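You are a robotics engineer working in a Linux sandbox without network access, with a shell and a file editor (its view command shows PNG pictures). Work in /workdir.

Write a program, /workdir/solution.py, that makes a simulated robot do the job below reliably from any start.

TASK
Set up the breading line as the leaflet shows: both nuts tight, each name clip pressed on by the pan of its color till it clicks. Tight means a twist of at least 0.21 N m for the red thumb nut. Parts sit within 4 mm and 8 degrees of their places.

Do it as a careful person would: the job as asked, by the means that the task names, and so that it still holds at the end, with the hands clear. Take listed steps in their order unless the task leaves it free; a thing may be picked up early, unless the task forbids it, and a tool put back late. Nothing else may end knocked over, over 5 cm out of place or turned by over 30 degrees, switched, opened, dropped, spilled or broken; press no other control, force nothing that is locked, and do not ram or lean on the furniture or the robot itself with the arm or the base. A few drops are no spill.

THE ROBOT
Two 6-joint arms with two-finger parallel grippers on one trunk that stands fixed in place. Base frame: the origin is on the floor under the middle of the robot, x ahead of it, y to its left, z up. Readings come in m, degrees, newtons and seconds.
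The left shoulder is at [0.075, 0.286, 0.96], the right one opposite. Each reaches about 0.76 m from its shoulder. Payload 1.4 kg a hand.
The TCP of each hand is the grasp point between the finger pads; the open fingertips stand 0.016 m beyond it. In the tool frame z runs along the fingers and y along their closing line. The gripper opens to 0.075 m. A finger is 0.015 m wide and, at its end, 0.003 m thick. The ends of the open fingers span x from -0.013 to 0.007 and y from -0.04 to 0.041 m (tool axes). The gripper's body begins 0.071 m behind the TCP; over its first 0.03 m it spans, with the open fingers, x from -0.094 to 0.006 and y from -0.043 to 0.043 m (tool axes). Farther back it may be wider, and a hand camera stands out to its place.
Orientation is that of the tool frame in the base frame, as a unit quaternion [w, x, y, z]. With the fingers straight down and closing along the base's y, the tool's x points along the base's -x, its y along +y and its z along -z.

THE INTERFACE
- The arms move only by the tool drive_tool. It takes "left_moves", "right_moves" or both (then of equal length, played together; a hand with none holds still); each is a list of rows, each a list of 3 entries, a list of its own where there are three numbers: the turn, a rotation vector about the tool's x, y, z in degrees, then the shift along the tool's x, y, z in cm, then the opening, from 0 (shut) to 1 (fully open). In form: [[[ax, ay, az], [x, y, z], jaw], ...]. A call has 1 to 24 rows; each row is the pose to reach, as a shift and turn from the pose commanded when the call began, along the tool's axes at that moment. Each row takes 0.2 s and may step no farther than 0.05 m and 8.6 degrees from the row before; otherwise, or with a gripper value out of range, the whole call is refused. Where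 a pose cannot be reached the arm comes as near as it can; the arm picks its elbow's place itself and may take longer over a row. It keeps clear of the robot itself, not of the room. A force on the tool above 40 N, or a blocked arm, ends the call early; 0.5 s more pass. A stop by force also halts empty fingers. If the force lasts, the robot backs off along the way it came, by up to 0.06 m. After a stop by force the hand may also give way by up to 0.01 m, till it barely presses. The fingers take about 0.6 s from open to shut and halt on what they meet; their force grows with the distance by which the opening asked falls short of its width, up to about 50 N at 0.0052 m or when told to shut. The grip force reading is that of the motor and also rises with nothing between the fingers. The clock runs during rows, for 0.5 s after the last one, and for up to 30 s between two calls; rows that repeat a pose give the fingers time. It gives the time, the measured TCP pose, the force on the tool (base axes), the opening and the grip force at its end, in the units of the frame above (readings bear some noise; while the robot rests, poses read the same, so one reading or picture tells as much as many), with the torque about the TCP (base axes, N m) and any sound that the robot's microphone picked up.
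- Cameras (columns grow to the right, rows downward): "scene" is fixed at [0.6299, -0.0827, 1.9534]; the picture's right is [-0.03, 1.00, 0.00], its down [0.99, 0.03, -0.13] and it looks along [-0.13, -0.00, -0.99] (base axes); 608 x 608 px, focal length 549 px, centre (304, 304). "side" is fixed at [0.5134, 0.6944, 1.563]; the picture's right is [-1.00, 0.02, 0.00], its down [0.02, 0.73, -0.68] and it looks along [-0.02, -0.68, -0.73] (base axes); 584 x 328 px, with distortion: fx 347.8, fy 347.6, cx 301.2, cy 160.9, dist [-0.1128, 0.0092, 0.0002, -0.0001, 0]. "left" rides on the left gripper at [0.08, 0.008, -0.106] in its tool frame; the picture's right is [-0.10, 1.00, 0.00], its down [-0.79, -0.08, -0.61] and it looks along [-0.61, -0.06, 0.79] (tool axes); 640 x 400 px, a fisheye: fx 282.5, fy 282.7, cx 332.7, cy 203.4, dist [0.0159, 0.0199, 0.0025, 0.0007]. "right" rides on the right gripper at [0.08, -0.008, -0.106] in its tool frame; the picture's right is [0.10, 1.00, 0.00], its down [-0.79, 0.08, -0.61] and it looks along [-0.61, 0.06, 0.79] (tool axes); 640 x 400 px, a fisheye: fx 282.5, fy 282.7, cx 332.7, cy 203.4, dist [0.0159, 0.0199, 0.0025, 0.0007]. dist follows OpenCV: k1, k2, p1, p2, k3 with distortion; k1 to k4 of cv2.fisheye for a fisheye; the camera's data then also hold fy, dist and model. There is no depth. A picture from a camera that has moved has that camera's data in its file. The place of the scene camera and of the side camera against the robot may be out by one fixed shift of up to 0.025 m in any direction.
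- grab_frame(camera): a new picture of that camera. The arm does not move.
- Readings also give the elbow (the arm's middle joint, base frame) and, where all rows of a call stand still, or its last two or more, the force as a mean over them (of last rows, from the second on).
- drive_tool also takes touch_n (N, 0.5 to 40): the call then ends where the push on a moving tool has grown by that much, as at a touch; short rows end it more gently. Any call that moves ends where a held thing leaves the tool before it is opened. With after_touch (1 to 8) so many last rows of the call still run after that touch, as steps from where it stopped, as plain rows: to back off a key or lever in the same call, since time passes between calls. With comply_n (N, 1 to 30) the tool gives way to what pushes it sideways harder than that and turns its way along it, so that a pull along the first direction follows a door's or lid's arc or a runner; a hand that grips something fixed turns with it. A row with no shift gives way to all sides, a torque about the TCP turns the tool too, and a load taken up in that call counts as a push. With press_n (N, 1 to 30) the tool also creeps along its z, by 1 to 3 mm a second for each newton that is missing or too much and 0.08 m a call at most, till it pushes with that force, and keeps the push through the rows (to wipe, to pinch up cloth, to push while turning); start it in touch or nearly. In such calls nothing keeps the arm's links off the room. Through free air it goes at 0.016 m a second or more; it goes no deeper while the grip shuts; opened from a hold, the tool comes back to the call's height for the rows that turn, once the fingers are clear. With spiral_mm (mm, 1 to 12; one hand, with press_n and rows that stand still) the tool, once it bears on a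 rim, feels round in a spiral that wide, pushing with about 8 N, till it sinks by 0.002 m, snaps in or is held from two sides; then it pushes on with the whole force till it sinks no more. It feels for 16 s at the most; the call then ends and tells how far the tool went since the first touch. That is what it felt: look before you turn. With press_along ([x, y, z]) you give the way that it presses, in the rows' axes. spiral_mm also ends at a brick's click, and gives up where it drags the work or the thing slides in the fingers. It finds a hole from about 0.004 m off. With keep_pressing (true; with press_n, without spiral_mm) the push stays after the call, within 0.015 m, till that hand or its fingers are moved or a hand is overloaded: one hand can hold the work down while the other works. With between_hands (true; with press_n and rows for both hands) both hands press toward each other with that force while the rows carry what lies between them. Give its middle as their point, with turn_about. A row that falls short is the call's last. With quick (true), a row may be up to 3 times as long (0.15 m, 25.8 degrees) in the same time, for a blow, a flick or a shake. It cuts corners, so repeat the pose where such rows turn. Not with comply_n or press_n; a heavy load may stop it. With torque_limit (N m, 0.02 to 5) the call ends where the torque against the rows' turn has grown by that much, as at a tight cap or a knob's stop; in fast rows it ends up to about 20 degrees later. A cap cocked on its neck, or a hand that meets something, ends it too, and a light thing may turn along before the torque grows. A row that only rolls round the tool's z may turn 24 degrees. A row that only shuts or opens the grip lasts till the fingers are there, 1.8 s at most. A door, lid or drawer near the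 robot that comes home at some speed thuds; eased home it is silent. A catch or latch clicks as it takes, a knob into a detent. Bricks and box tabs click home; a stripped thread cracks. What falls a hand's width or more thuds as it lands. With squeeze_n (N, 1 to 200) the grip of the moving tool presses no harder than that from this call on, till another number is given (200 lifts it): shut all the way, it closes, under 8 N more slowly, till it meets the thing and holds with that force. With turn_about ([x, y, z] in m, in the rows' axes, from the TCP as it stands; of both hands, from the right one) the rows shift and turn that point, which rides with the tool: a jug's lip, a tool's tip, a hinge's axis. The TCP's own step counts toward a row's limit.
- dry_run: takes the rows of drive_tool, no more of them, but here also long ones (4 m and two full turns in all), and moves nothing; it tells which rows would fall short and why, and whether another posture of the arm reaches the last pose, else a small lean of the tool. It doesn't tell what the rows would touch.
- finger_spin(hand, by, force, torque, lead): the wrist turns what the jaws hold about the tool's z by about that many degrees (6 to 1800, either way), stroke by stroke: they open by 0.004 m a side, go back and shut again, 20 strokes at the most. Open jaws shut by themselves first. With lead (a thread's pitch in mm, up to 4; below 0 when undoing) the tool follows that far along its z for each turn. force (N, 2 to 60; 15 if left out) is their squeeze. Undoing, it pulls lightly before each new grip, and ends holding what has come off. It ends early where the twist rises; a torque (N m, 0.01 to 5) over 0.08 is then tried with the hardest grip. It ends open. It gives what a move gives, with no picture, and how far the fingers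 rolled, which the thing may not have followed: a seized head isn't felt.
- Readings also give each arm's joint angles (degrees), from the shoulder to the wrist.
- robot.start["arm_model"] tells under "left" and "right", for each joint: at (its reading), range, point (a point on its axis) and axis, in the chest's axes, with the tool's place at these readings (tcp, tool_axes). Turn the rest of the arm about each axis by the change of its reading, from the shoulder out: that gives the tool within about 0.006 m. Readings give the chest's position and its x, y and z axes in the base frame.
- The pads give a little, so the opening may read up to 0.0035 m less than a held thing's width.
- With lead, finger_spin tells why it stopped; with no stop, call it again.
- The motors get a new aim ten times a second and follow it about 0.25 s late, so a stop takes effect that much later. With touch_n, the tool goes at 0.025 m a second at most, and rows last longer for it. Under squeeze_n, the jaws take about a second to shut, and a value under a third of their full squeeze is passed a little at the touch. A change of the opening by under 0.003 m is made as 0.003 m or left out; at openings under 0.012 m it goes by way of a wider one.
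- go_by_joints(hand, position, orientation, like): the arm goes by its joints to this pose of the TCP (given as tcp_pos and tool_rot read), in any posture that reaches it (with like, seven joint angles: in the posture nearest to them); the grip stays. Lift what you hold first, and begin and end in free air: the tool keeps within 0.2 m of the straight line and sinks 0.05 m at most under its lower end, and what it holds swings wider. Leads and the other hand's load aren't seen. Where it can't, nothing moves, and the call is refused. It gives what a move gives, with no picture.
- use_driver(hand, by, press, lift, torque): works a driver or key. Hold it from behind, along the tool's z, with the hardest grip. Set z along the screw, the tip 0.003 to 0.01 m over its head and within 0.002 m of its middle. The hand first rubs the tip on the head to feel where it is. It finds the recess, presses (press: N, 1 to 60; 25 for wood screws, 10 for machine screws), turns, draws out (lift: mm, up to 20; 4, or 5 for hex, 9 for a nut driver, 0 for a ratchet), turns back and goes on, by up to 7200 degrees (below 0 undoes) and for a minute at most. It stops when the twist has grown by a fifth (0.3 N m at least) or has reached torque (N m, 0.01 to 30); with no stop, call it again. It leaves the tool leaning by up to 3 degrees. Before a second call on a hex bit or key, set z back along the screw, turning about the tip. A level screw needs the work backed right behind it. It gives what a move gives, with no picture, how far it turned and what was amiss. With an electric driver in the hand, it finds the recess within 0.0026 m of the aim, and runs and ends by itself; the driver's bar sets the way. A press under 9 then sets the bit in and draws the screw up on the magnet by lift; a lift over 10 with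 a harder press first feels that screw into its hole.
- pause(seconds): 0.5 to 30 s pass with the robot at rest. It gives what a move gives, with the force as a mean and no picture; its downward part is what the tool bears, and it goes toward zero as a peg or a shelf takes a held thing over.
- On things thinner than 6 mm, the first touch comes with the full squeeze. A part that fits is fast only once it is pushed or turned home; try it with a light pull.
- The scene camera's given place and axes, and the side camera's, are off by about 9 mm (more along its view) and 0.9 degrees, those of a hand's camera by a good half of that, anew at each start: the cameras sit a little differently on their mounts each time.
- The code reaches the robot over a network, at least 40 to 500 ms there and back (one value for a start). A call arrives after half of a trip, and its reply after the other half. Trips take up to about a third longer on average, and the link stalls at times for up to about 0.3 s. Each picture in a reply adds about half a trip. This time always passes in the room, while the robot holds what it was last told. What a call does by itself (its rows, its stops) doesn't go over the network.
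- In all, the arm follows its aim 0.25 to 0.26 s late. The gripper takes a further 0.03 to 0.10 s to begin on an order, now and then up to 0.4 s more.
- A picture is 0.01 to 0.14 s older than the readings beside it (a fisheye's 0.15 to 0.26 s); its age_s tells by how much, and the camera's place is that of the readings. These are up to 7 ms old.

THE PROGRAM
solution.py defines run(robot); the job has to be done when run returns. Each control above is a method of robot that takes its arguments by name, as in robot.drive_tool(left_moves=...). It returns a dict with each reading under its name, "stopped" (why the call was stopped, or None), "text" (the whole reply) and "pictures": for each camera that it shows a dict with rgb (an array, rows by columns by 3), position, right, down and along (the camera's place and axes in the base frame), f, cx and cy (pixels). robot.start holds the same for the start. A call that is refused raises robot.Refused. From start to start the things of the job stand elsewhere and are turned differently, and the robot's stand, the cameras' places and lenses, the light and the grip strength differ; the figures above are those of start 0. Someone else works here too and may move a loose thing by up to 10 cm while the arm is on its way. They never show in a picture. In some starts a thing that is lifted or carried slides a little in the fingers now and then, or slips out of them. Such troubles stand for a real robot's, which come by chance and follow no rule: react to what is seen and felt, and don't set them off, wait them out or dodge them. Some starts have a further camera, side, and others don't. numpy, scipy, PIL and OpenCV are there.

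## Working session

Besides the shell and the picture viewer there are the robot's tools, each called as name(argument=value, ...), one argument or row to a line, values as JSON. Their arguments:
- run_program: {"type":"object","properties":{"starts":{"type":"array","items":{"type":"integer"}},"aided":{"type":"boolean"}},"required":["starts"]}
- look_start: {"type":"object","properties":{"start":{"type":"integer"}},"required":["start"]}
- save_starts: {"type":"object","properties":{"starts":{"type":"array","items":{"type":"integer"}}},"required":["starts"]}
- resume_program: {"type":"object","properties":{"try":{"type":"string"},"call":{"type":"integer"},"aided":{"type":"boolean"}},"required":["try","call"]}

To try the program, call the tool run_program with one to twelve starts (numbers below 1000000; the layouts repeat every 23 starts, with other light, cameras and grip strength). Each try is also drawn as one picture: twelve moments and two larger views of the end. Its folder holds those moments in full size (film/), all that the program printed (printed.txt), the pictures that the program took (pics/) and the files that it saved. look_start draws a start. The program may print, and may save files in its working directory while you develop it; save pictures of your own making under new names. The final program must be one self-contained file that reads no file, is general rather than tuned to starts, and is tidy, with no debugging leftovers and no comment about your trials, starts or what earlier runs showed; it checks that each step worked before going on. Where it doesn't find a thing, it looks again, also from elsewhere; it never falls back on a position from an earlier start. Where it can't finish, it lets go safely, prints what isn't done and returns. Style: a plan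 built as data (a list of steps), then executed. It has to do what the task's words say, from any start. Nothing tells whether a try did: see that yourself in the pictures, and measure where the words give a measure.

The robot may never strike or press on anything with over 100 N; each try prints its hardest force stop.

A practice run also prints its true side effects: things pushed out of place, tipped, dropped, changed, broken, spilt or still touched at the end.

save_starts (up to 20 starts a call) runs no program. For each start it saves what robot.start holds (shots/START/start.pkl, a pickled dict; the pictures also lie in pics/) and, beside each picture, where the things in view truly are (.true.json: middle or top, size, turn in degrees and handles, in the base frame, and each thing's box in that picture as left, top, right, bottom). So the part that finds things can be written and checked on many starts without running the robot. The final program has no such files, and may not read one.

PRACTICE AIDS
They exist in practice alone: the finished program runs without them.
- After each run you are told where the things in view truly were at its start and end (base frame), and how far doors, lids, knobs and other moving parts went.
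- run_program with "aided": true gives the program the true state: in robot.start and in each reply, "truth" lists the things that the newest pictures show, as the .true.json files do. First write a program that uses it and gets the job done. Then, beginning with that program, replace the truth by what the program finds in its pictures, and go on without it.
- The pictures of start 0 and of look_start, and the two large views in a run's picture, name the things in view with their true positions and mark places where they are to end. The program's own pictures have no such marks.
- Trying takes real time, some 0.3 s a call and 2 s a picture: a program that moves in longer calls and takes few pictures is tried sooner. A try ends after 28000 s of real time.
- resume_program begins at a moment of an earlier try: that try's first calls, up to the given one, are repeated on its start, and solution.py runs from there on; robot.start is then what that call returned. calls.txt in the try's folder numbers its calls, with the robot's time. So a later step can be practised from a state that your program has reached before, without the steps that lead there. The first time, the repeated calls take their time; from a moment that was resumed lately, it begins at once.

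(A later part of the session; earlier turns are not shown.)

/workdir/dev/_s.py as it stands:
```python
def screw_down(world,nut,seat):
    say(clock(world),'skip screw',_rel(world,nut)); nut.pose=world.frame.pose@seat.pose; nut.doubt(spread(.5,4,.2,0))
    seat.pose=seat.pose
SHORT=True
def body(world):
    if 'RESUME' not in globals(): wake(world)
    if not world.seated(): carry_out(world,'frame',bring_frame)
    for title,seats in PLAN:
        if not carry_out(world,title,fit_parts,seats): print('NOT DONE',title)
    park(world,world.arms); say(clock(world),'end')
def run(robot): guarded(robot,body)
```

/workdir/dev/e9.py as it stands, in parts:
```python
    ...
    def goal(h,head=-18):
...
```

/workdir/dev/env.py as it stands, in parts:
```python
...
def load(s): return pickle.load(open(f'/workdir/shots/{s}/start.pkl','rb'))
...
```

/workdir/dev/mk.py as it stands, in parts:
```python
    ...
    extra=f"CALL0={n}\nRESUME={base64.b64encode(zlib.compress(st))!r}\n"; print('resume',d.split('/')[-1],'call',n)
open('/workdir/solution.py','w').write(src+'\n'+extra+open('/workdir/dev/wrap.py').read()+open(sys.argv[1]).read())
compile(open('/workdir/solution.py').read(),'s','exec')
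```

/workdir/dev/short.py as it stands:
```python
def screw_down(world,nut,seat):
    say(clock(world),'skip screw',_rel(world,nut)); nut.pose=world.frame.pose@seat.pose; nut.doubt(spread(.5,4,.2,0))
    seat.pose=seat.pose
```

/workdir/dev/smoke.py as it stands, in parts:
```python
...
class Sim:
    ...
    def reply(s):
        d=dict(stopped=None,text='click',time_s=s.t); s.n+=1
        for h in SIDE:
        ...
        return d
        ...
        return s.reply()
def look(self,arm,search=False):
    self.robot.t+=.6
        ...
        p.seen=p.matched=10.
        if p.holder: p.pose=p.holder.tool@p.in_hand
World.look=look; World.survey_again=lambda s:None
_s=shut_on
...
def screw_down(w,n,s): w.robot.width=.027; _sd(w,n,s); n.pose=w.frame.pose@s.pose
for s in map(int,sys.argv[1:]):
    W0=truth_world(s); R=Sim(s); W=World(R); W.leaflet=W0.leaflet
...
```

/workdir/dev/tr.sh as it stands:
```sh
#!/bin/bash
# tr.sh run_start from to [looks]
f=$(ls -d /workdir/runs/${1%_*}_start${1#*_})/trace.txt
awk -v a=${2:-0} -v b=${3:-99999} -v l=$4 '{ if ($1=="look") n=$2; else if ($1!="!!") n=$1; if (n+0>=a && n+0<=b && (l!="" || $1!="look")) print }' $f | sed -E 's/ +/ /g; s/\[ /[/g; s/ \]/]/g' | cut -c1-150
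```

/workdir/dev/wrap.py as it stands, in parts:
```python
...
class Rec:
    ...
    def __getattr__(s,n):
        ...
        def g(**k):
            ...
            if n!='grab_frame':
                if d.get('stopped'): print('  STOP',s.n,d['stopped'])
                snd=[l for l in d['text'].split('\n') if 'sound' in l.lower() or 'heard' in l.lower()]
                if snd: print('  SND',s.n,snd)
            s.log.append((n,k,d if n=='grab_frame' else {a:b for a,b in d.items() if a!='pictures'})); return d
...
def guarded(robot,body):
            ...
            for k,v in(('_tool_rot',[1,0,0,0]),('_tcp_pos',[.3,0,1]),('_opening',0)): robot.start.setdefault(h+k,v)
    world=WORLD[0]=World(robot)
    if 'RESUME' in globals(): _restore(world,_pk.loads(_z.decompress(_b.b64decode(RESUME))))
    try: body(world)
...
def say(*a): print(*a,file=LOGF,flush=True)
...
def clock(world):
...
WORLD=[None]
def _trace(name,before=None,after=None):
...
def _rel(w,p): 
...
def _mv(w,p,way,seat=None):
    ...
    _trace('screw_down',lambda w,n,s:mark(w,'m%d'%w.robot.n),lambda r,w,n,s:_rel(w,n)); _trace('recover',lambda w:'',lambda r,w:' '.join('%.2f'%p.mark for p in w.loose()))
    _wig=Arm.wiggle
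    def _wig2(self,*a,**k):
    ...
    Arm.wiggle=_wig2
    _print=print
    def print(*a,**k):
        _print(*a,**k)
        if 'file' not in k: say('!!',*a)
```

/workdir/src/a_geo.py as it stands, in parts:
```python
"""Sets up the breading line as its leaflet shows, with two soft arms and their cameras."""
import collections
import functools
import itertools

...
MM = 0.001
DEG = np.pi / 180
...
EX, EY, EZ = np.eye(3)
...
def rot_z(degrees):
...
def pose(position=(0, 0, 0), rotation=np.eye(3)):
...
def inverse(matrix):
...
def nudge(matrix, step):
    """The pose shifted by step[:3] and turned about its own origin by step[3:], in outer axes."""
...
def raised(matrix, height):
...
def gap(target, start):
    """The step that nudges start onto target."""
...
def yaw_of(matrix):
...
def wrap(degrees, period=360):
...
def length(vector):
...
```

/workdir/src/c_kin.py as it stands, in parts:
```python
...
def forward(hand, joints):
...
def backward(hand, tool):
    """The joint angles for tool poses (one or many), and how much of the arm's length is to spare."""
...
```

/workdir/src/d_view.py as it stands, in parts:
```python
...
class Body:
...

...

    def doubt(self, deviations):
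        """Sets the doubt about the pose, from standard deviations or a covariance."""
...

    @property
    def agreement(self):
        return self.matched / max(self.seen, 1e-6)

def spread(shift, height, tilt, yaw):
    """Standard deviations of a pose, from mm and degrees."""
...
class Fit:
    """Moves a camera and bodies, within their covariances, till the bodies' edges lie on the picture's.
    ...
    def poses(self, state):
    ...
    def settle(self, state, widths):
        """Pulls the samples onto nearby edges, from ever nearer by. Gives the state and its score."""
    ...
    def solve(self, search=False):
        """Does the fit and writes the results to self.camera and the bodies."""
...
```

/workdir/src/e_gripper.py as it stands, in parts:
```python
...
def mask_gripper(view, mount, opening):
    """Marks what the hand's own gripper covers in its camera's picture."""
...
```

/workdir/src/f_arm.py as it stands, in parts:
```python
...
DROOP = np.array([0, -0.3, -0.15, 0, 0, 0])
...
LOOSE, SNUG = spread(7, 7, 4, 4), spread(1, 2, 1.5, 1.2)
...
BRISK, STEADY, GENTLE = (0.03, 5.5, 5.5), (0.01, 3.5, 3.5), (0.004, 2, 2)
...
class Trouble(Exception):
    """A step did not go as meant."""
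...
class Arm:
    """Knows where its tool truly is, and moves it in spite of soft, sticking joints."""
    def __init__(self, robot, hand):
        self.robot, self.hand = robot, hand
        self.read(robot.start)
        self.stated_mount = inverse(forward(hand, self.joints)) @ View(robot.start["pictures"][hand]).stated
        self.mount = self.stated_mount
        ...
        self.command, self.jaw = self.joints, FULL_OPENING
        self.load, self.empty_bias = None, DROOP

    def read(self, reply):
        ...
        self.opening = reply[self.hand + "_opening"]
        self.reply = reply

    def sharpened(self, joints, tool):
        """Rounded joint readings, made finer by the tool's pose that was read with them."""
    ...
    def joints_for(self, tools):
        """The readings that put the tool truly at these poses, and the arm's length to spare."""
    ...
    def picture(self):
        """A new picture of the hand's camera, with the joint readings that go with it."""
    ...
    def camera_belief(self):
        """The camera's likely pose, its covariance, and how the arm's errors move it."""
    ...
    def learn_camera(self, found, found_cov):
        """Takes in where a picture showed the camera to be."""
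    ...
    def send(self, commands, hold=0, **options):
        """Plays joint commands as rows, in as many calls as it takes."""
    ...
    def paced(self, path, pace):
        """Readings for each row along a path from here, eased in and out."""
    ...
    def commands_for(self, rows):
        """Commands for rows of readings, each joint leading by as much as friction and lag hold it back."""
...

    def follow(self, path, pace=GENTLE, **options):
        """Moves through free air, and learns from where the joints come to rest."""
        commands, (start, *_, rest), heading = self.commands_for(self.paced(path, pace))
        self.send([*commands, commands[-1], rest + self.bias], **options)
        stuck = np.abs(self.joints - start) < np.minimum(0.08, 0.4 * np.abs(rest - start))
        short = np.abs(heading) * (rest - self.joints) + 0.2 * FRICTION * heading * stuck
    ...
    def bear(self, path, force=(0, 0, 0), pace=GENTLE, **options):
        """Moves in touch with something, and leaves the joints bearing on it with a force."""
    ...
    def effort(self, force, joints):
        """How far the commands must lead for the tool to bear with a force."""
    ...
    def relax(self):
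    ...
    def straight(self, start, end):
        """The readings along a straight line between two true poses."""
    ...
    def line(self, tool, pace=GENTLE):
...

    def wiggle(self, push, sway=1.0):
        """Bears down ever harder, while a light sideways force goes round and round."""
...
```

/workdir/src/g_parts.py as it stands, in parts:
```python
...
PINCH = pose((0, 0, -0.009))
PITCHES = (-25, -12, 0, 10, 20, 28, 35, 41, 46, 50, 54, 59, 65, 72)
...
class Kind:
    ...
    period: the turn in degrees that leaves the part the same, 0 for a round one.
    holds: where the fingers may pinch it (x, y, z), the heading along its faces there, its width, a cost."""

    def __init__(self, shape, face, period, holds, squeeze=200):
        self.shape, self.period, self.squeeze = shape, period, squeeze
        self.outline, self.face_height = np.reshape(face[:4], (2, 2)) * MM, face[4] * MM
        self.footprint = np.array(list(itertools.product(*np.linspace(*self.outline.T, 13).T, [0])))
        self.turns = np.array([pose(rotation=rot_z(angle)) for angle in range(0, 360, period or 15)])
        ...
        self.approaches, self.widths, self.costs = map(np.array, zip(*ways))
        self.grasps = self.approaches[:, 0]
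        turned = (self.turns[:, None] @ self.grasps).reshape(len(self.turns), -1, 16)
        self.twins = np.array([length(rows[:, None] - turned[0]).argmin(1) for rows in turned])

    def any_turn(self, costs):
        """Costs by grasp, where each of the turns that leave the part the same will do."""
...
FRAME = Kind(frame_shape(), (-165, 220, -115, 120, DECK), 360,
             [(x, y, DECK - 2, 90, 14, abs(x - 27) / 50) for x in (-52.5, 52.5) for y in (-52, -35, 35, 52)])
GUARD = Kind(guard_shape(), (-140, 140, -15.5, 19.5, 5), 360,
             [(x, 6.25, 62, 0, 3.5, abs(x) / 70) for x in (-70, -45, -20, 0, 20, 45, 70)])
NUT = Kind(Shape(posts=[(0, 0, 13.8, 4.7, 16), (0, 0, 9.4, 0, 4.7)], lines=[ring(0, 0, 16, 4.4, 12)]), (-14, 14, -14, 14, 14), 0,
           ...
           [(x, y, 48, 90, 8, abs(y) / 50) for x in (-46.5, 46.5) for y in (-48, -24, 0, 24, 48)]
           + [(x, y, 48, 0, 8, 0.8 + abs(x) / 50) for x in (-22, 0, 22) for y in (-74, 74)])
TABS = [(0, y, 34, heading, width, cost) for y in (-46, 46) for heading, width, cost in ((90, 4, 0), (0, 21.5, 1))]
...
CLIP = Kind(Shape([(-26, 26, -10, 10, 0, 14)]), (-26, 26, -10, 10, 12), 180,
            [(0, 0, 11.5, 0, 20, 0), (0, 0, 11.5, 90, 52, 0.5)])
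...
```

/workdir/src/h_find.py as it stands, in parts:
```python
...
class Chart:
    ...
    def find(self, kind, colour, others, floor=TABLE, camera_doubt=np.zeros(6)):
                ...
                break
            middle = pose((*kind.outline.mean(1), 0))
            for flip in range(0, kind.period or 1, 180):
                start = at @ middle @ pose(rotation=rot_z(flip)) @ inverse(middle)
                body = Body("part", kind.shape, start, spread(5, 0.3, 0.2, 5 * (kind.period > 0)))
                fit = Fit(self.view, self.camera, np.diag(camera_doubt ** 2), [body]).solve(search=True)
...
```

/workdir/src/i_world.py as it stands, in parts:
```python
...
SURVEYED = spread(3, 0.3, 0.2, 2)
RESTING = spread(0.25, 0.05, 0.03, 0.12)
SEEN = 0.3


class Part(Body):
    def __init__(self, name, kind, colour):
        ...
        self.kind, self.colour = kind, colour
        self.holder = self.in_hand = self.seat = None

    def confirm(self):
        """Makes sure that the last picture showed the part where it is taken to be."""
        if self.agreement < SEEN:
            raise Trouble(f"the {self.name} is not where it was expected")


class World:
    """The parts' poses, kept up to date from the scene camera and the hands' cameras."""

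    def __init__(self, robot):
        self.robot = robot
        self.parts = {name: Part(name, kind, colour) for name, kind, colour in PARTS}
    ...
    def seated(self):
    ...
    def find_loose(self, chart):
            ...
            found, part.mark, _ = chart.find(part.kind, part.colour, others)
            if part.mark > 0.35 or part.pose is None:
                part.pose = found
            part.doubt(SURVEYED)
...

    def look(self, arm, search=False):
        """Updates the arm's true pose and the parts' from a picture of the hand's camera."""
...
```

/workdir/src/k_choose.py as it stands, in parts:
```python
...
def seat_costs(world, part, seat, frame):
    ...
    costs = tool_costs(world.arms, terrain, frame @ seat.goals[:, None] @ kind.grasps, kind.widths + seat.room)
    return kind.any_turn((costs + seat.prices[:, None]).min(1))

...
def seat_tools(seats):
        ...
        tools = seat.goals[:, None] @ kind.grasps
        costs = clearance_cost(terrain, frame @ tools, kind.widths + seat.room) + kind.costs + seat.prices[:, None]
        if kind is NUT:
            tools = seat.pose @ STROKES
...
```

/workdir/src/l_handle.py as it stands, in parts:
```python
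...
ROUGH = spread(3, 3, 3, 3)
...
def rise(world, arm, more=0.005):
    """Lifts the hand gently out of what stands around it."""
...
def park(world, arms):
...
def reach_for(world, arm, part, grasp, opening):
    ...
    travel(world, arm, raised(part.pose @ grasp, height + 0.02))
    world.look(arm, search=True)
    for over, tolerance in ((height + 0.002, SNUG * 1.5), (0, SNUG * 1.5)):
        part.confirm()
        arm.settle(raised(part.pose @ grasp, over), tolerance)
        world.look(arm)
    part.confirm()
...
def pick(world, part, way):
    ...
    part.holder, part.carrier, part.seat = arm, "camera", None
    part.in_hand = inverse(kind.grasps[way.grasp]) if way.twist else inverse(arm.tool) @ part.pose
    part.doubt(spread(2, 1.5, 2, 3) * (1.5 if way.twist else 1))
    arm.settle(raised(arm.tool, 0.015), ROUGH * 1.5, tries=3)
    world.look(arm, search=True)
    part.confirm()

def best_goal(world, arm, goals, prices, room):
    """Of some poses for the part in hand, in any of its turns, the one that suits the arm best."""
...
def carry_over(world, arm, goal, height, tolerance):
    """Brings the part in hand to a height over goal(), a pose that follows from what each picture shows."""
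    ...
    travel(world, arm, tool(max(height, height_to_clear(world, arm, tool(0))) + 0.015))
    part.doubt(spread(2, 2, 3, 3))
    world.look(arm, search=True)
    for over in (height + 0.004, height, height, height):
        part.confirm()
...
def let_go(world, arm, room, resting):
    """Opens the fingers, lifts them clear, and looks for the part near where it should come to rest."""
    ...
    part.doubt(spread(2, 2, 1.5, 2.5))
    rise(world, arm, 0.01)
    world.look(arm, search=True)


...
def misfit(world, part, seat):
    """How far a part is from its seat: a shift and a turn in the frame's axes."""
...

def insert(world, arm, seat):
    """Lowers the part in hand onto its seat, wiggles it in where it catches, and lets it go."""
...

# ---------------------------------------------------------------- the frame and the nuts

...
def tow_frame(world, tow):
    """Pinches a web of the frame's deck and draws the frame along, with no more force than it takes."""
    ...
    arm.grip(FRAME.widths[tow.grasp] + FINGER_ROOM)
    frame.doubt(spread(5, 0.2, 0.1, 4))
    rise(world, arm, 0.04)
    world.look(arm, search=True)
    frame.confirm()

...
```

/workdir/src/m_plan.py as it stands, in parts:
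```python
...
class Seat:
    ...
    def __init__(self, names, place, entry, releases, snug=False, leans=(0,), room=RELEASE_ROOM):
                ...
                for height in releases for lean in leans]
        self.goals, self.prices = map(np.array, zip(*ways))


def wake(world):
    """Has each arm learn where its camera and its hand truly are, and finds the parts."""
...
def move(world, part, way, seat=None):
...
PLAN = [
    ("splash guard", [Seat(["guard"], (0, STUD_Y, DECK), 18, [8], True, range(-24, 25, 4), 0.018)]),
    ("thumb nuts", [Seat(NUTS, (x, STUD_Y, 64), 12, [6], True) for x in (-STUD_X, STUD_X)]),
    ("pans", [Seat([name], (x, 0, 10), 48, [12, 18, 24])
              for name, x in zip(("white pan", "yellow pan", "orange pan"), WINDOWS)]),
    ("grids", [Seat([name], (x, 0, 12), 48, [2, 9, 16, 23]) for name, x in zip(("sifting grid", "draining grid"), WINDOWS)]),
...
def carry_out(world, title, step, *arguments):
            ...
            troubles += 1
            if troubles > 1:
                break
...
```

resume_program(
  try="029_start7",
  call=81,
  aided=true,
)

```text
start 7: the program ran to its end; ended at 572 s after 181 calls; force stops 0; side effects: bl nut0 is still touched; picture: runs/034_start7/film.png
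truly, at the start (base frame, m): breading frame middle [0.606, -0.003, 0.778], turned -90.0 degrees; white breading pan middle [0.58, 0.37, 0.765], turned 25.0 degrees; yellow breading pan middle [0.789, 0.279, 0.765], turned 101.0 degrees; orange breading pan middle [0.418, 0.295, 0.765], turned -8.0 degrees; sifting grid middle [0.721, -0.324, 0.761], turned 143.0 degrees; draining grid middle [0.59, -0.322, 0.761], turned 3.0 degrees; drip bridge middle [0.549, -0.501, 0.755], turned 170.0 degrees; drip bridge middle [0.384, -0.323, 0.755], turned 155.0 degrees; fork cup middle [0.474, -0.325, 0.782], turned -48.0 degrees; splash guard middle [0.452, 0.012, 0.777], turned -91.0 degrees; starch name clip middle [0.383, -0.015, 0.747], turned -58.0 degrees; egg name clip middle [0.383, 0.057, 0.747], turned -152.0 degrees; crumbs name clip middle [0.387, -0.177, 0.747], turned -116.0 degrees; red thumb nut middle [0.393, 0.145, 0.748], turned 2.0 degrees; red thumb nut middle [0.454, -0.227, 0.748], turned 22.0 degrees
truly, at the end (base frame, m): breading frame middle [0.606, -0.003, 0.778], turned -90.0 degrees; white breading pan middle [0.58, 0.37, 0.765], turned 25.0 degrees; yellow breading pan middle [0.789, 0.279, 0.765], turned 101.0 degrees; orange breading pan middle [0.418, 0.295, 0.765], turned -8.0 degrees; sifting grid middle [0.721, -0.324, 0.761], turned 143.0 degrees; draining grid middle [0.59, -0.322, 0.761], turned 3.0 degrees; drip bridge middle [0.549, -0.501, 0.755], turned 170.0 degrees; drip bridge middle [0.384, -0.323, 0.755], turned 155.0 degrees; fork cup middle [0.474, -0.325, 0.782], turned -48.0 degrees; splash guard middle [0.613, 0.245, 0.752], turned 0.0 degrees; starch name clip middle [0.383, -0.015, 0.747], turned -58.0 degrees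; egg name clip middle [0.383, 0.057, 0.747], turned -152.0 degrees; crumbs name clip middle [0.387, -0.177, 0.747], turned -116.0 degrees; red thumb nut middle [0.699, 0.139, 0.829], turned -28.0 degrees; red thumb nut middle [0.454, -0.227, 0.748], turned 22.0 degrees; breading line leaflet middle [0.926, -0.023, 0.873], turned -84.0 degrees
1.5 19 drag 2.0 [ 8.8 12.   9.  12.3 10.2  8.7 12.5  9.2 11.4 11.4  9.6 11.1  9.2  9.2 11.5  9.5 11.5 10.1  4.6] err 4.3 [-1.1  3.9  4.6 -0.6  0.1 -0. ] TRUE(-110 99 z71 yaw62 tilt0)
3 28 drag 0.8 [ 8.8 11.1  8.7 10.7  8.8  8.9 10.9  8.6 10.8 11.1  8.4 10.7  8.8  8.5 10.9  8.8 10.6  8.7  8.4 10.4  8.9 10.8 10.9  9.  10.4  8.7  8.6  5.6] err 3.0 [ -2.8 -11.    5.6  -0.9   0.4   0. ] TRUE(-118 85 z71 yaw63 tilt1)
1.5 4 drag 2.1 [8.5 9.  7.  8.4] err 6.2 [-8.3 -1.6  8.4 -0.3  0.3  0. ] TRUE(-119 91 z72 yaw63 tilt0)
3 18 drag 0.0 [11.6 11.8  8.9 11.6  9.3  8.9 11.1  9.3 11.5 11.5  8.9 11.4  9.1  9.3 11.5  9.2 11.1  7.7] err 4.4 [17.3 -9.7  7.7 -0.5  0.  -0. ] TRUE(-97 86 z72 yaw62 tilt1)
```

```bash
cd /workdir; cp -r src /tmp/src_029; python - <<'E'
import re
def sub(f,a,b,n=1):
    s=open('src/'+f).read(); assert s.count(a)>=1,(f,a); open('src/'+f,'w').write(s.replace(a,b) if n==0 else s.replace(a,b,n))
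# view
sub('d_view.py','''    @property
    def agreement(self):''','''    def move_to(self, at):
        """Sets the pose; the doubt about it turns along."""
        turned = at[:3, :3] @ self.pose[:3, :3].T
        turned = block_diag(turned, turned, np.eye(3))
        self.pose, self.cov = at, turned @ self.cov @ turned.T

    @property
    def agreement(self):''')
# arm
sub('f_arm.py','''        self.load, self.empty_bias = None, DROOP
''','''        self.load, self.empty_bias = None, DROOP
''')
sub('f_arm.py','''        self.read(robot.start)
''','''        self.heard = ""
        self.read(robot.start)
''')
sub('f_arm.py','''        self.reply = reply
''','''        self.reply = reply
        self.heard += str(reply.get("heard", ""))
''')
sub('f_arm.py','''    def follow(self, path, pace=GENTLE, **options):
        """Moves through free air, and learns from where the joints come to rest."""
        commands, (start, *_, rest), heading = self.commands_for(self.paced(path, pace))
        self.send([*commands, commands[-1], rest + self.bias], **options)
''','''    def follow(self, path, pace=GENTLE, push=0):
        """Moves along a path, and learns from where the joints come to rest."""
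        commands, (start, *_, rest), heading = self.commands_for(self.paced(path, pace))
        self.send([*commands, commands[-1], rest + self.bias] + self.effort(-push * EZ, rest))
''')
s=open('src/f_arm.py').read(); s=s[:s.index('    def wiggle')]+'''    def slide(self, middle, offset, push):
        """Bears down lightly and slides toward a place beside the one that the middle readings give."""
        aim = nudge(forward(self.hand, middle), np.r_[offset, 0, 0, 0])
        aim[2, 3] = forward(self.hand, self.joints)[2, 3] - 0.5 * MM
        self.follow([backward(self.hand, aim)[0]], push=push)


'''; open('src/f_arm.py','w').write(s)
# parts
sub('g_parts.py','''    holds: where the fingers may pinch it (x, y, z), the heading along its faces there, its width, a cost."""

    def __init__(self, shape, face, period, holds, squeeze=200):
        self.shape, self.period, self.squeeze = shape, period, squeeze
''','''    holds: where the fingers may pinch it (x, y, z), the heading along its faces there, its width, a cost.
    wobble: by how many degrees it may sit askew between the pads."""

    def __init__(self, shape, face, period, holds, squeeze=200, wobble=1.5):
        self.shape, self.period, self.squeeze, self.wobble = shape, period, squeeze, wobble
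''')
sub('g_parts.py','''        self.grasps = self.approaches[:, 0]
''','''        self.grasps, self.pitches = self.approaches[:, 0], np.resize(PITCHES, len(ways))
''')
sub('g_parts.py','for x in (-70, -45, -20, 0, 20, 45, 70)])','for x in (-70, -45, -20, 0, 20, 45, 70)], wobble=0.7)')
sub('g_parts.py','for x in (-22, 0, 22) for y in (-74, 74)])','for x in (-22, 0, 22) for y in (-74, 74)], wobble=3)')
# world
sub('i_world.py','''RESTING = spread(0.25, 0.05, 0.03, 0.12)
SEEN = 0.3
''','''RESTING = spread(0.25, 0.05, 0.03, 0.12)
SLIPPING = spread(0.1, 0.4, 0.3, 0.2)
SEEN, WELL_SEEN = 0.3, 0.55
''')
sub('i_world.py','''        self.holder = self.in_hand = self.seat = None
''','''        self.holder = self.in_hand = self.seat = None
        if kind is not FRAME:
            self.cov[6:, 6:] = np.diag((0.5 * MM / np.abs(kind.shape.bounds).max(0)) ** 2)

    def loosen(self, slide, pivot):
        """Sets the doubt about a held part to how far it may have slid and pivoted between the pads."""
        tool = self.pose @ inverse(self.in_hand)
        lever = self.pose[:3, 3] - (tool @ inverse(PINCH))[:3, 3]
        axes, wobble = tool[:3, :3].T, self.kind.wobble
        ways = np.block([[axes, 0 * axes], [np.cross(axes, lever), axes]])
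        ways *= np.r_[np.array([slide, 0.4, slide]) * MM, np.array([wobble, pivot, wobble]) * DEG][:, None]
        self.doubt(ways.T @ ways)
''')
s=open('src/i_world.py').read(); s=s[:s.index('    def look(')]+'''    def look(self, arm, target=None):
        """Updates the arm's true pose and the parts' from a picture of the hand's camera.
        With a target the fit searches widely, and for that part once more if it is not well seen."""
        view = arm.picture()
        mask_gripper(view, arm.mount, arm.opening)
        camera, cov, _ = arm.camera_belief()
        bodies = [part for part in self.parts.values() if part.holder in (None, arm)]
        for part in bodies:
            part.cov[:6, :6] += np.diag((SLIPPING if part.holder else RESTING) ** 2)
            if part.holder:
                part.move_to(camera @ inverse(arm.mount) @ part.in_hand)
        fit = Fit(view, camera, cov, bodies).solve(search=target is not None)
        arm.learn_camera(fit.camera, fit.cov[:6, :6])
        if target and target is not self.frame and target.agreement < WELL_SEEN:
            self.look_closer(fit, target, target.pose)
        if arm.load:
            arm.load.in_hand = inverse(arm.tool) @ arm.load.pose
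        return fit

    def look_closer(self, fit, part, start):
        """Searches a picture for one part, far around a pose. Tells whether that fits clearly better."""
        trial = copy.copy(part)
        trial.pose, trial.cov, trial.carrier = start, part.cov.copy(), None
        if part.holder:
            trial.loosen(4, 8)
        else:
            trial.doubt(spread(6, 3, 3, 6) if part.carrier else spread(8, 0.3, 0.2, 8))
        Fit(fit.view, fit.camera, np.zeros((6, 6)), [trial], [body for body in fit.bodies if body is not part]).solve(True)
        better = trial.agreement > part.agreement + 0.08 and trial.seen > 0.6 * part.seen
        if better:
            vars(part).update(vars(trial), carrier=part.carrier)
        return better


'''; open('src/i_world.py','w').write(s)
sub('a_geo.py','import collections\n','import collections\nimport copy\n')
sub('i_world.py','''            if part.mark > 0.35 or part.pose is None:
''','''            if part.pose is None or part.mark > 0.35 and not part.kind.alike(found, part.pose):
''')
sub('g_parts.py','''    def any_turn(self, costs):''','''    def turned_round(self, at):
        """The pose at which the part has the same outline, but faces the other way."""
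        middle = pose((*self.outline.mean(1), 0))
        return at @ middle @ pose(rotation=rot_z(180)) @ inverse(middle)

    def alike(self, at, other):
        """Whether the part's outline is much the same at two poses."""
        askew = abs(wrap(yaw_of(at) - yaw_of(other), 180)) if self.period else 0
        return length(gap(at, other)[:3]) < 0.008 and askew < 6

    def any_turn(self, costs):''')
sub('h_find.py','''            middle = pose((*kind.outline.mean(1), 0))
            for flip in range(0, kind.period or 1, 180):
                start = at @ middle @ pose(rotation=rot_z(flip)) @ inverse(middle)
''','''            for start in [at, kind.turned_round(at)][:1 + (kind.period == 360)]:
''')
# choose
sub('k_choose.py','''    return kind.any_turn((costs + seat.prices[:, None]).min(1))''','''    return kind.any_turn((costs + seat.prices[:, None]).min(1)) + seat.steepness''')
sub('k_choose.py','''kind.widths + seat.room) + kind.costs + seat.prices[:, None]
''','''kind.widths + seat.room) + seat.prices[:, None]
        costs += kind.costs + seat.steepness
''')
sub('m_plan.py','''        self.goals, self.prices = map(np.array, zip(*ways))
''','''        self.goals, self.prices = map(np.array, zip(*ways))
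        self.steepness = (np.maximum(self.kind.pitches - 30, 0) / 10) ** 2 * (len(leans) == 1)
''')
sub('m_plan.py','world.look(arm, search=True)','world.look(arm, world.frame)')
# handle
f='l_handle.py'
sub(f,'''    world.look(arm, search=True)
    for over, tolerance in ((height + 0.002, SNUG * 1.5), (0, SNUG * 1.5)):
        part.confirm()
        arm.settle(raised(part.pose @ grasp, over), tolerance)
''','''    fit = world.look(arm, part)
    if part.kind is GUARD and world.look_closer(fit, part, GUARD.turned_round(part.pose)):
        raise Trouble("the guard faces the other way")
    for over in (height + 0.002, 0):
        part.confirm()
        arm.settle(raised(part.pose @ grasp, over), SNUG * 1.5)
''')
sub(f,'''    part.in_hand = inverse(kind.grasps[way.grasp]) if way.twist else inverse(arm.tool) @ part.pose
    part.doubt(spread(2, 1.5, 2, 3) * (1.5 if way.twist else 1))
    arm.settle(raised(arm.tool, 0.015), ROUGH * 1.5, tries=3)
    world.look(arm, search=True)
''','''    # Shut fingers centre the part and square it up; along the pads it stays as it was seen.
    off = gap(inverse(part.pose @ kind.approaches[way.grasp, way.twist]) @ arm.tool, np.eye(4))
    part.in_hand = inverse(kind.grasps[way.grasp] @ nudge(np.eye(4), off * (1, 0, 1, 0, 1, 0)))
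    part.pose = arm.tool @ part.in_hand
    part.loosen(2 if way.twist else 0.6, 2)
    arm.settle(raised(arm.tool, 0.015), ROUGH * 1.5, tries=3)
    world.look(arm, part)
''')
sub(f,'''    part.doubt(spread(2, 2, 3, 3))
    world.look(arm, search=True)
''','''    part.cov[:6, :6] += np.diag((3 * SLIPPING) ** 2)
    world.look(arm, part)
''')
sub(f,'''    rise(world, arm, 0.01)
    world.look(arm, search=True)
''','''    rise(world, arm, 0.01)
    world.look(arm, part)
''')
sub(f,'''    frame.doubt(spread(5, 0.2, 0.1, 4))
    rise(world, arm, 0.04)
    world.look(arm, search=True)
''','''    for part in world.parts.values():
        if part is frame or part.carrier:
            part.doubt(spread(5, 0.2, 0.1, 4) if part is frame else SURVEYED)
    rise(world, arm, 0.04)
    world.look(arm, frame)
''')
s=open('src/'+f).read(); a=s.index('def insert('); b=s.index('# ---------------------------------------------------------------- the frame and')
s=s[:a]+'''def feel_in(world, arm, seat, goal):
    """Lowers the part in hand, and slides it to and fro, ever wider, till it sinks into its seat.
    Tells whether it has: by its depth, and in a shallow seat also by its being held from all sides."""
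    part, tool, learnt = arm.load, goal @ inverse(arm.load.in_hand), (arm.bias, arm.band)
    release = goal[2, 3] - (world.frame.pose @ seat.pose)[2, 3]
    shallow = seat.entry - release < 0.008
    middle, places, sunk = arm.joints_for(tool)[0], [], False
    arm.bear(arm.straight(arm.tool, raised(tool, seat.snug * (seat.entry - release - 0.003)))[1:])
    for leg in range(2, 22):
        world.look(arm)
        places.append(misfit(world, part, seat)[:3])
        if length(places[-1][:2]) > 0.008 or part.agreement < SEEN:
            break
        if shallow:
            held = len(places) > 2 and np.ptp(places[-3:], axis=0)[:2].max() < 1.6 * MM
            sunk = held and places[-1][2] < max(seat.entry, places[0][2]) - 1.5 * MM
        else:
            sunk = places[-1][2] < release + 0.005
        if sunk:
            break
        arm.slide(middle, rot_z(137.5 * leg) @ EX * 1.2 * MM * leg ** 0.5, 2)
    arm.bias, arm.band = learnt
    return sunk


def press_home(arm):
    """Pushes the clip in hand down ever harder. Tells whether it has clicked."""
    joints = arm.joints
    for push in (6, 10, 14, 18, 22, 26, 29, 32):
        arm.send(np.linspace(arm.command, joints + arm.bias + arm.effort(-push * EZ, joints), 6)[1:], hold=1)
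        if clicked := "snap" in arm.heard or "click" in arm.heard:
            break
    arm.send(np.linspace(arm.command, arm.joints + arm.bias, 10)[1:])
    return clicked


def insert(world, arm, seat):
    """Puts the part in hand on its seat and lets it go."""
    part = arm.load
    local = inverse(world.frame.pose) @ best_goal(world, arm, world.frame.pose @ seat.goals, seat.prices, seat.room)
    hover = max(seat.entry + 0.004 - (local - seat.pose)[2, 3], 0.002)
    for _ in range(4):
        carry_over(world, arm, lambda: world.frame.pose @ local, hover, seat.tolerance)
        world.frame.confirm()
        arm.heard = ""
        if feel_in(world, arm, seat, world.frame.pose @ local) and (seat.kind is not CLIP or press_home(arm)):
            turned = min(part.kind.turns, key=lambda way: length(gap(local, seat.pose @ way)[3:]))
            return let_go(world, arm, seat.room, world.frame.pose @ seat.pose @ turned)
        arm.relax()
        arm.line(raised(arm.tool, 0.012))
    raise Trouble(f"the {part.name} does not go onto its seat")


'''+s[b:]; open('src/'+f,'w').write(s)
# dev
s=open('dev/wrap.py').read(); a=s.index('    _wig=Arm.wiggle'); b=s.index('    _print=print')
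s=s[:a]+'''    _trace('feel_in',None,lambda r,w,a,s,g:'%s legs %d %s'%(r,LEGS.pop() if LEGS else 0,_rel(w,a.load))); _trace('press_home',None,lambda r,a:'%s %s'%(r,a.reply[a.hand+'_ft_force']))
    LEGS=[]; _sl=Arm.slide
    def _sl2(self,m,o,p):
        n=LEGS.pop() if LEGS else 0; LEGS.append(n+1); w=WORLD[0]; say('             look',w.robot.n,'slide',_rel(w,self.load)); _sl(self,m,o,p)
    Arm.slide=_sl2
'''+s[b:]
s=s.replace("print('  STOP',s.n,d['stopped'])","say('!! STOP',s.n,d['stopped'][:90])").replace("print('  SND',s.n,snd)","say('!! SND',s.n,snd)")
s=s.replace("        _print(*a,**k)\n        if 'file' not in k: say('!!',*a)","        if 'file' not in k: say('!!',*a); _print(WORLD[0].robot.n,*[str(v)[-1200 if 'Traceback' in str(v) else 0:][:1200 if 'Traceback' in str(v) else 70] for v in a])\n        else: _print(*a,**k)")
s=s.replace("    world=WORLD[0]=World(robot)\n","    world=WORLD[0]=World(robot)\n")
open('dev/wrap.py','w').write(s)
s=open('dev/smoke.py').read().replace("text='click'","text='',heard='snap'").replace("def look(self,arm,search=False):","def look(self,arm,target=None):").replace("World.look=look;","World.look=look; World.look_closer=lambda *a:False;")
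s=s.replace("for s in map(int","_fi=feel_in\ndef feel_in(*a): _fi(*a); return True\nfor s in map(int"); open('dev/smoke.py','w').write(s)
E
cat > dev/full.py <<'E'
def body(world):
    if 'RESUME' not in globals(): wake(world)
    ok=world.seated() or carry_out(world,'frame',bring_frame)
    for title,seats in PLAN:
        if not ok or not carry_out(world,title,fit_parts,seats): print('NOT DONE',title); break
    park(world,world.arms); say(clock(world),'end')
def run(robot): guarded(robot,body)
E
sed -i 's/if troubles > 1:/if troubles > 2:/' src/m_plan.py
export OMP_NUM_THREADS=1 OPENBLAS_NUM_THREADS=1; time python dev/smoke.py 7
```

```text
True 67.0 22
splash guard True 106 35 6
thumb nuts: the nut 1 cannot be reached
thumb nuts: the nut 1 cannot be reached
thumb nuts: the nut 1 cannot be reached
thumb nuts False 1048 348 10
pans True 1173 386 13
grids True 1298 424 15
drip bridges True 1380 450 17
name clips: the egg clip cannot be reached
name clips: the egg clip cannot be reached
name clips: the egg clip cannot be reached
name clips False 1621 527 19
fork cup True 1660 538 19
real	0m20.472s
user	0m17.657s
sys	0m2.756s
```

```bash
cd /workdir; cat dev/t_plan.py | head -50; export OMP_NUM_THREADS=1 OPENBLAS_NUM_THREADS=1; python dev/t_plan.py 7 | cut -c1-600
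```

```text
exec(open('/workdir/dev/offline.py').read())
GROUPS=[SEATS[:1],SEATS[1:3],SEATS[3:6],SEATS[6:8],SEATS[8:10],SEATS[10:13],SEATS[13:]]
def gname(part,w):
    g=part.kind.grasps[w.grasp]; return '%s%d%s'%(w.arm.hand[0].upper(),PITCHES[w.grasp%14],'t%d'%TWISTS[w.twist] if w.twist else '')
def sketch(W,s,before):
    im=np.zeros((330,560,3),'u1'); px=lambda P:np.c_[280-(P[:,1])*400,380-P[:,0]*400].round().astype(int)
    for poses,f in((before,0.35),({n:p.pose for n,p in W.parts.items()},1)):
            c=np.exp(np.array([p.colour[1]+p.colour[2],p.colour[2],0])*1.5); c=c/c.max()*255*f
            for x,y in px(apply(poses[n],p.shape.points)):
                if 0<=x<560 and 0<=y<330: im[y,x]=c
    cv2.putText(im,str(s),(4,16),0,.5,(255,255,255)); return im
def play(s):
    W=truth_world(s); W.outline_table(); out=[]; t0=time.time(); fixed=[]; before={n:p.pose for n,p in W.parts.items()}
    for _ in range(5):
        tow=choose_tow(W,SEATS,fixed)
        if not tow: break
        for part in tow.blockers:
            seats=np.min([seat_costs(W,part,x,tow.frames[-1]) for x in SEATS if part.name in x.names],0)
            w=way_by_spot(W,part,pick_costs(W,part),seats,tow)
            if not np.isfinite(w.cost): fixed.append(part); out.append(part.name+' FIXED'); break
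            part.pose=w.spot; part.carrier='frame' if w.spot[2,3]>TABLE+.01 else None
            out.append('%s>%s %.0f'%(part.name,'deck' if part.carrier else 'aside',w.cost))
        else:
            W.move_frame(tow.frames[-1]); out.append('tow %s%d (%.2f %.2f %.0f)'%(tow.arm.hand[0],PITCHES[tow.grasp%14],*W.frame.pose[:2,3],yaw_of(W.frame.pose)))
    im=sketch(W,s,before); out.append('|')
    for group in GROUPS:
        todo=list(group); hops=0
        while todo:
            opts=[(way_to_seat(W,W.parts[n],x),W.parts[n],x) for x in todo for n in x.names if not W.parts[n].seat]
            w,part,x=min(opts,key=lambda o:o[0].cost); hops+=1
            if not np.isfinite(w.cost) or hops>4:
                out.append('**%s FAIL pick %.0f**'%(part.name,pick_costs(W,part).min())); w=w._replace(spot=None)
            elif w.spot is not None:
                part.pose=w.spot; part.carrier='frame' if w.spot[2,3]>TABLE+.01 else None; out.append('%s>relay %s %.0f'%(part.name,gname(part,w),w.cost)); continue
            elif w.cost>6: out.append('%s %s %.0f'%(part.name,gname(part,w),w.cost))
            part.pose=W.frame.pose@x.pose; part.carrier='frame'; part.seat=x; todo.remove(x)
            if part.kind is NUT:
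                c,first,spans=stroke_costs(tool_costs(W.arms,W.terrain(part),part.pose@STROKES,STROKE_OPENING)); a,p,f,k=np.unravel_index(c.argmin(),c.shape)
                out.append('[%s%d %d+%d %.0f]'%('LR'[a],STROKE_PITCHES[p],STROKE_HEADINGS[first[f]],spans[k]*6,c.min()))
    print(s,'; '.join(out),'%.0fs'%(time.time()-t0),flush=True); return im
if __name__=='__main__':
    from multiprocessing import Pool
    ims=Pool(2).map(play,[int(a) for a in sys.argv[1:]] or range(23),1); sheet(ims,4)
7 guard>deck 12; tow l41 (0.55 0.04 -82); |; guard L50 7; [L50 12+66 5]; [R50 -258+36 10]; yellow pan L50 9; sifting grid>relay R50 11 11s
```

```bash
cd /workdir; export OMP_NUM_THREADS=1 OPENBLAS_NUM_THREADS=1; python - <<'E'
s=open('dev/smoke.py').read()
s=s.replace("for s in map(int","_mv=move\ndef move(w,p,way,seat=None): print('  ',p.name,way.arm.hand,'%.0f'%way.cost,way.spot is None,end=';'); _mv(w,p,way,seat)\n_tf=tow_frame\ndef tow_frame(w,t): _tf(w,t); print('tow',t.frames[-1][:2,3],w.frame.pose[:2,3])\nfor s in map(int"); open('dev/smoke.py','w').write(s)
E
python dev/smoke.py 7 | head -5; dev/tr.sh 029_7 0 52 | cut -c1-110
```

```text
   guard left 12 False;tow [0.55 0.04] [0.51 0.06]
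True 67.0 22
   guard left 3 True;splash guard True 106 35 7
   nut 2 right 5 True;thumb nuts: the nut 1 cannot be reached
thumb nuts: the nut 1 cannot be reached
 21 82s move guard left p35 h3 t0 cost 12.0 spot 0.62 0.18 0.80
 39 129s pick -> open 3.2 off [2. 2.6 -2.2 -2.2 -0.2 -0.1] 0.66/128
!! frame: the guard is not where it was expected
 44 142s recover 
 50 157s recover -> 0.86 0.87 0.81 0.55 0.83 0.76 0.83 0.78 0.86 0.85 0.80 0.81 0.89 0.81
!! splash guard: the guard cannot be reached
 50 157s recover 
 51 157s recover -> 0.86 0.87 0.81 0.55 0.83 0.76 0.82 0.77 0.86 0.85 0.80 0.81 0.89 0.81
!! splash guard: the guard cannot be reached
 51 157s recover 
 52 157s recover -> 0.86 0.87 0.81 0.55 0.83 0.76 0.82 0.77 0.86 0.85 0.80 0.81 0.89 0.81
!! NOT DONE splash guard
 52 157s move nut 2 left p50 h2 t0 cost 2.1 seat
```

```bash
cd /workdir; cat dev/short.py dev/full.py > dev/_s.py && python dev/mk.py dev/_s.py
```

```text
(no output)
```

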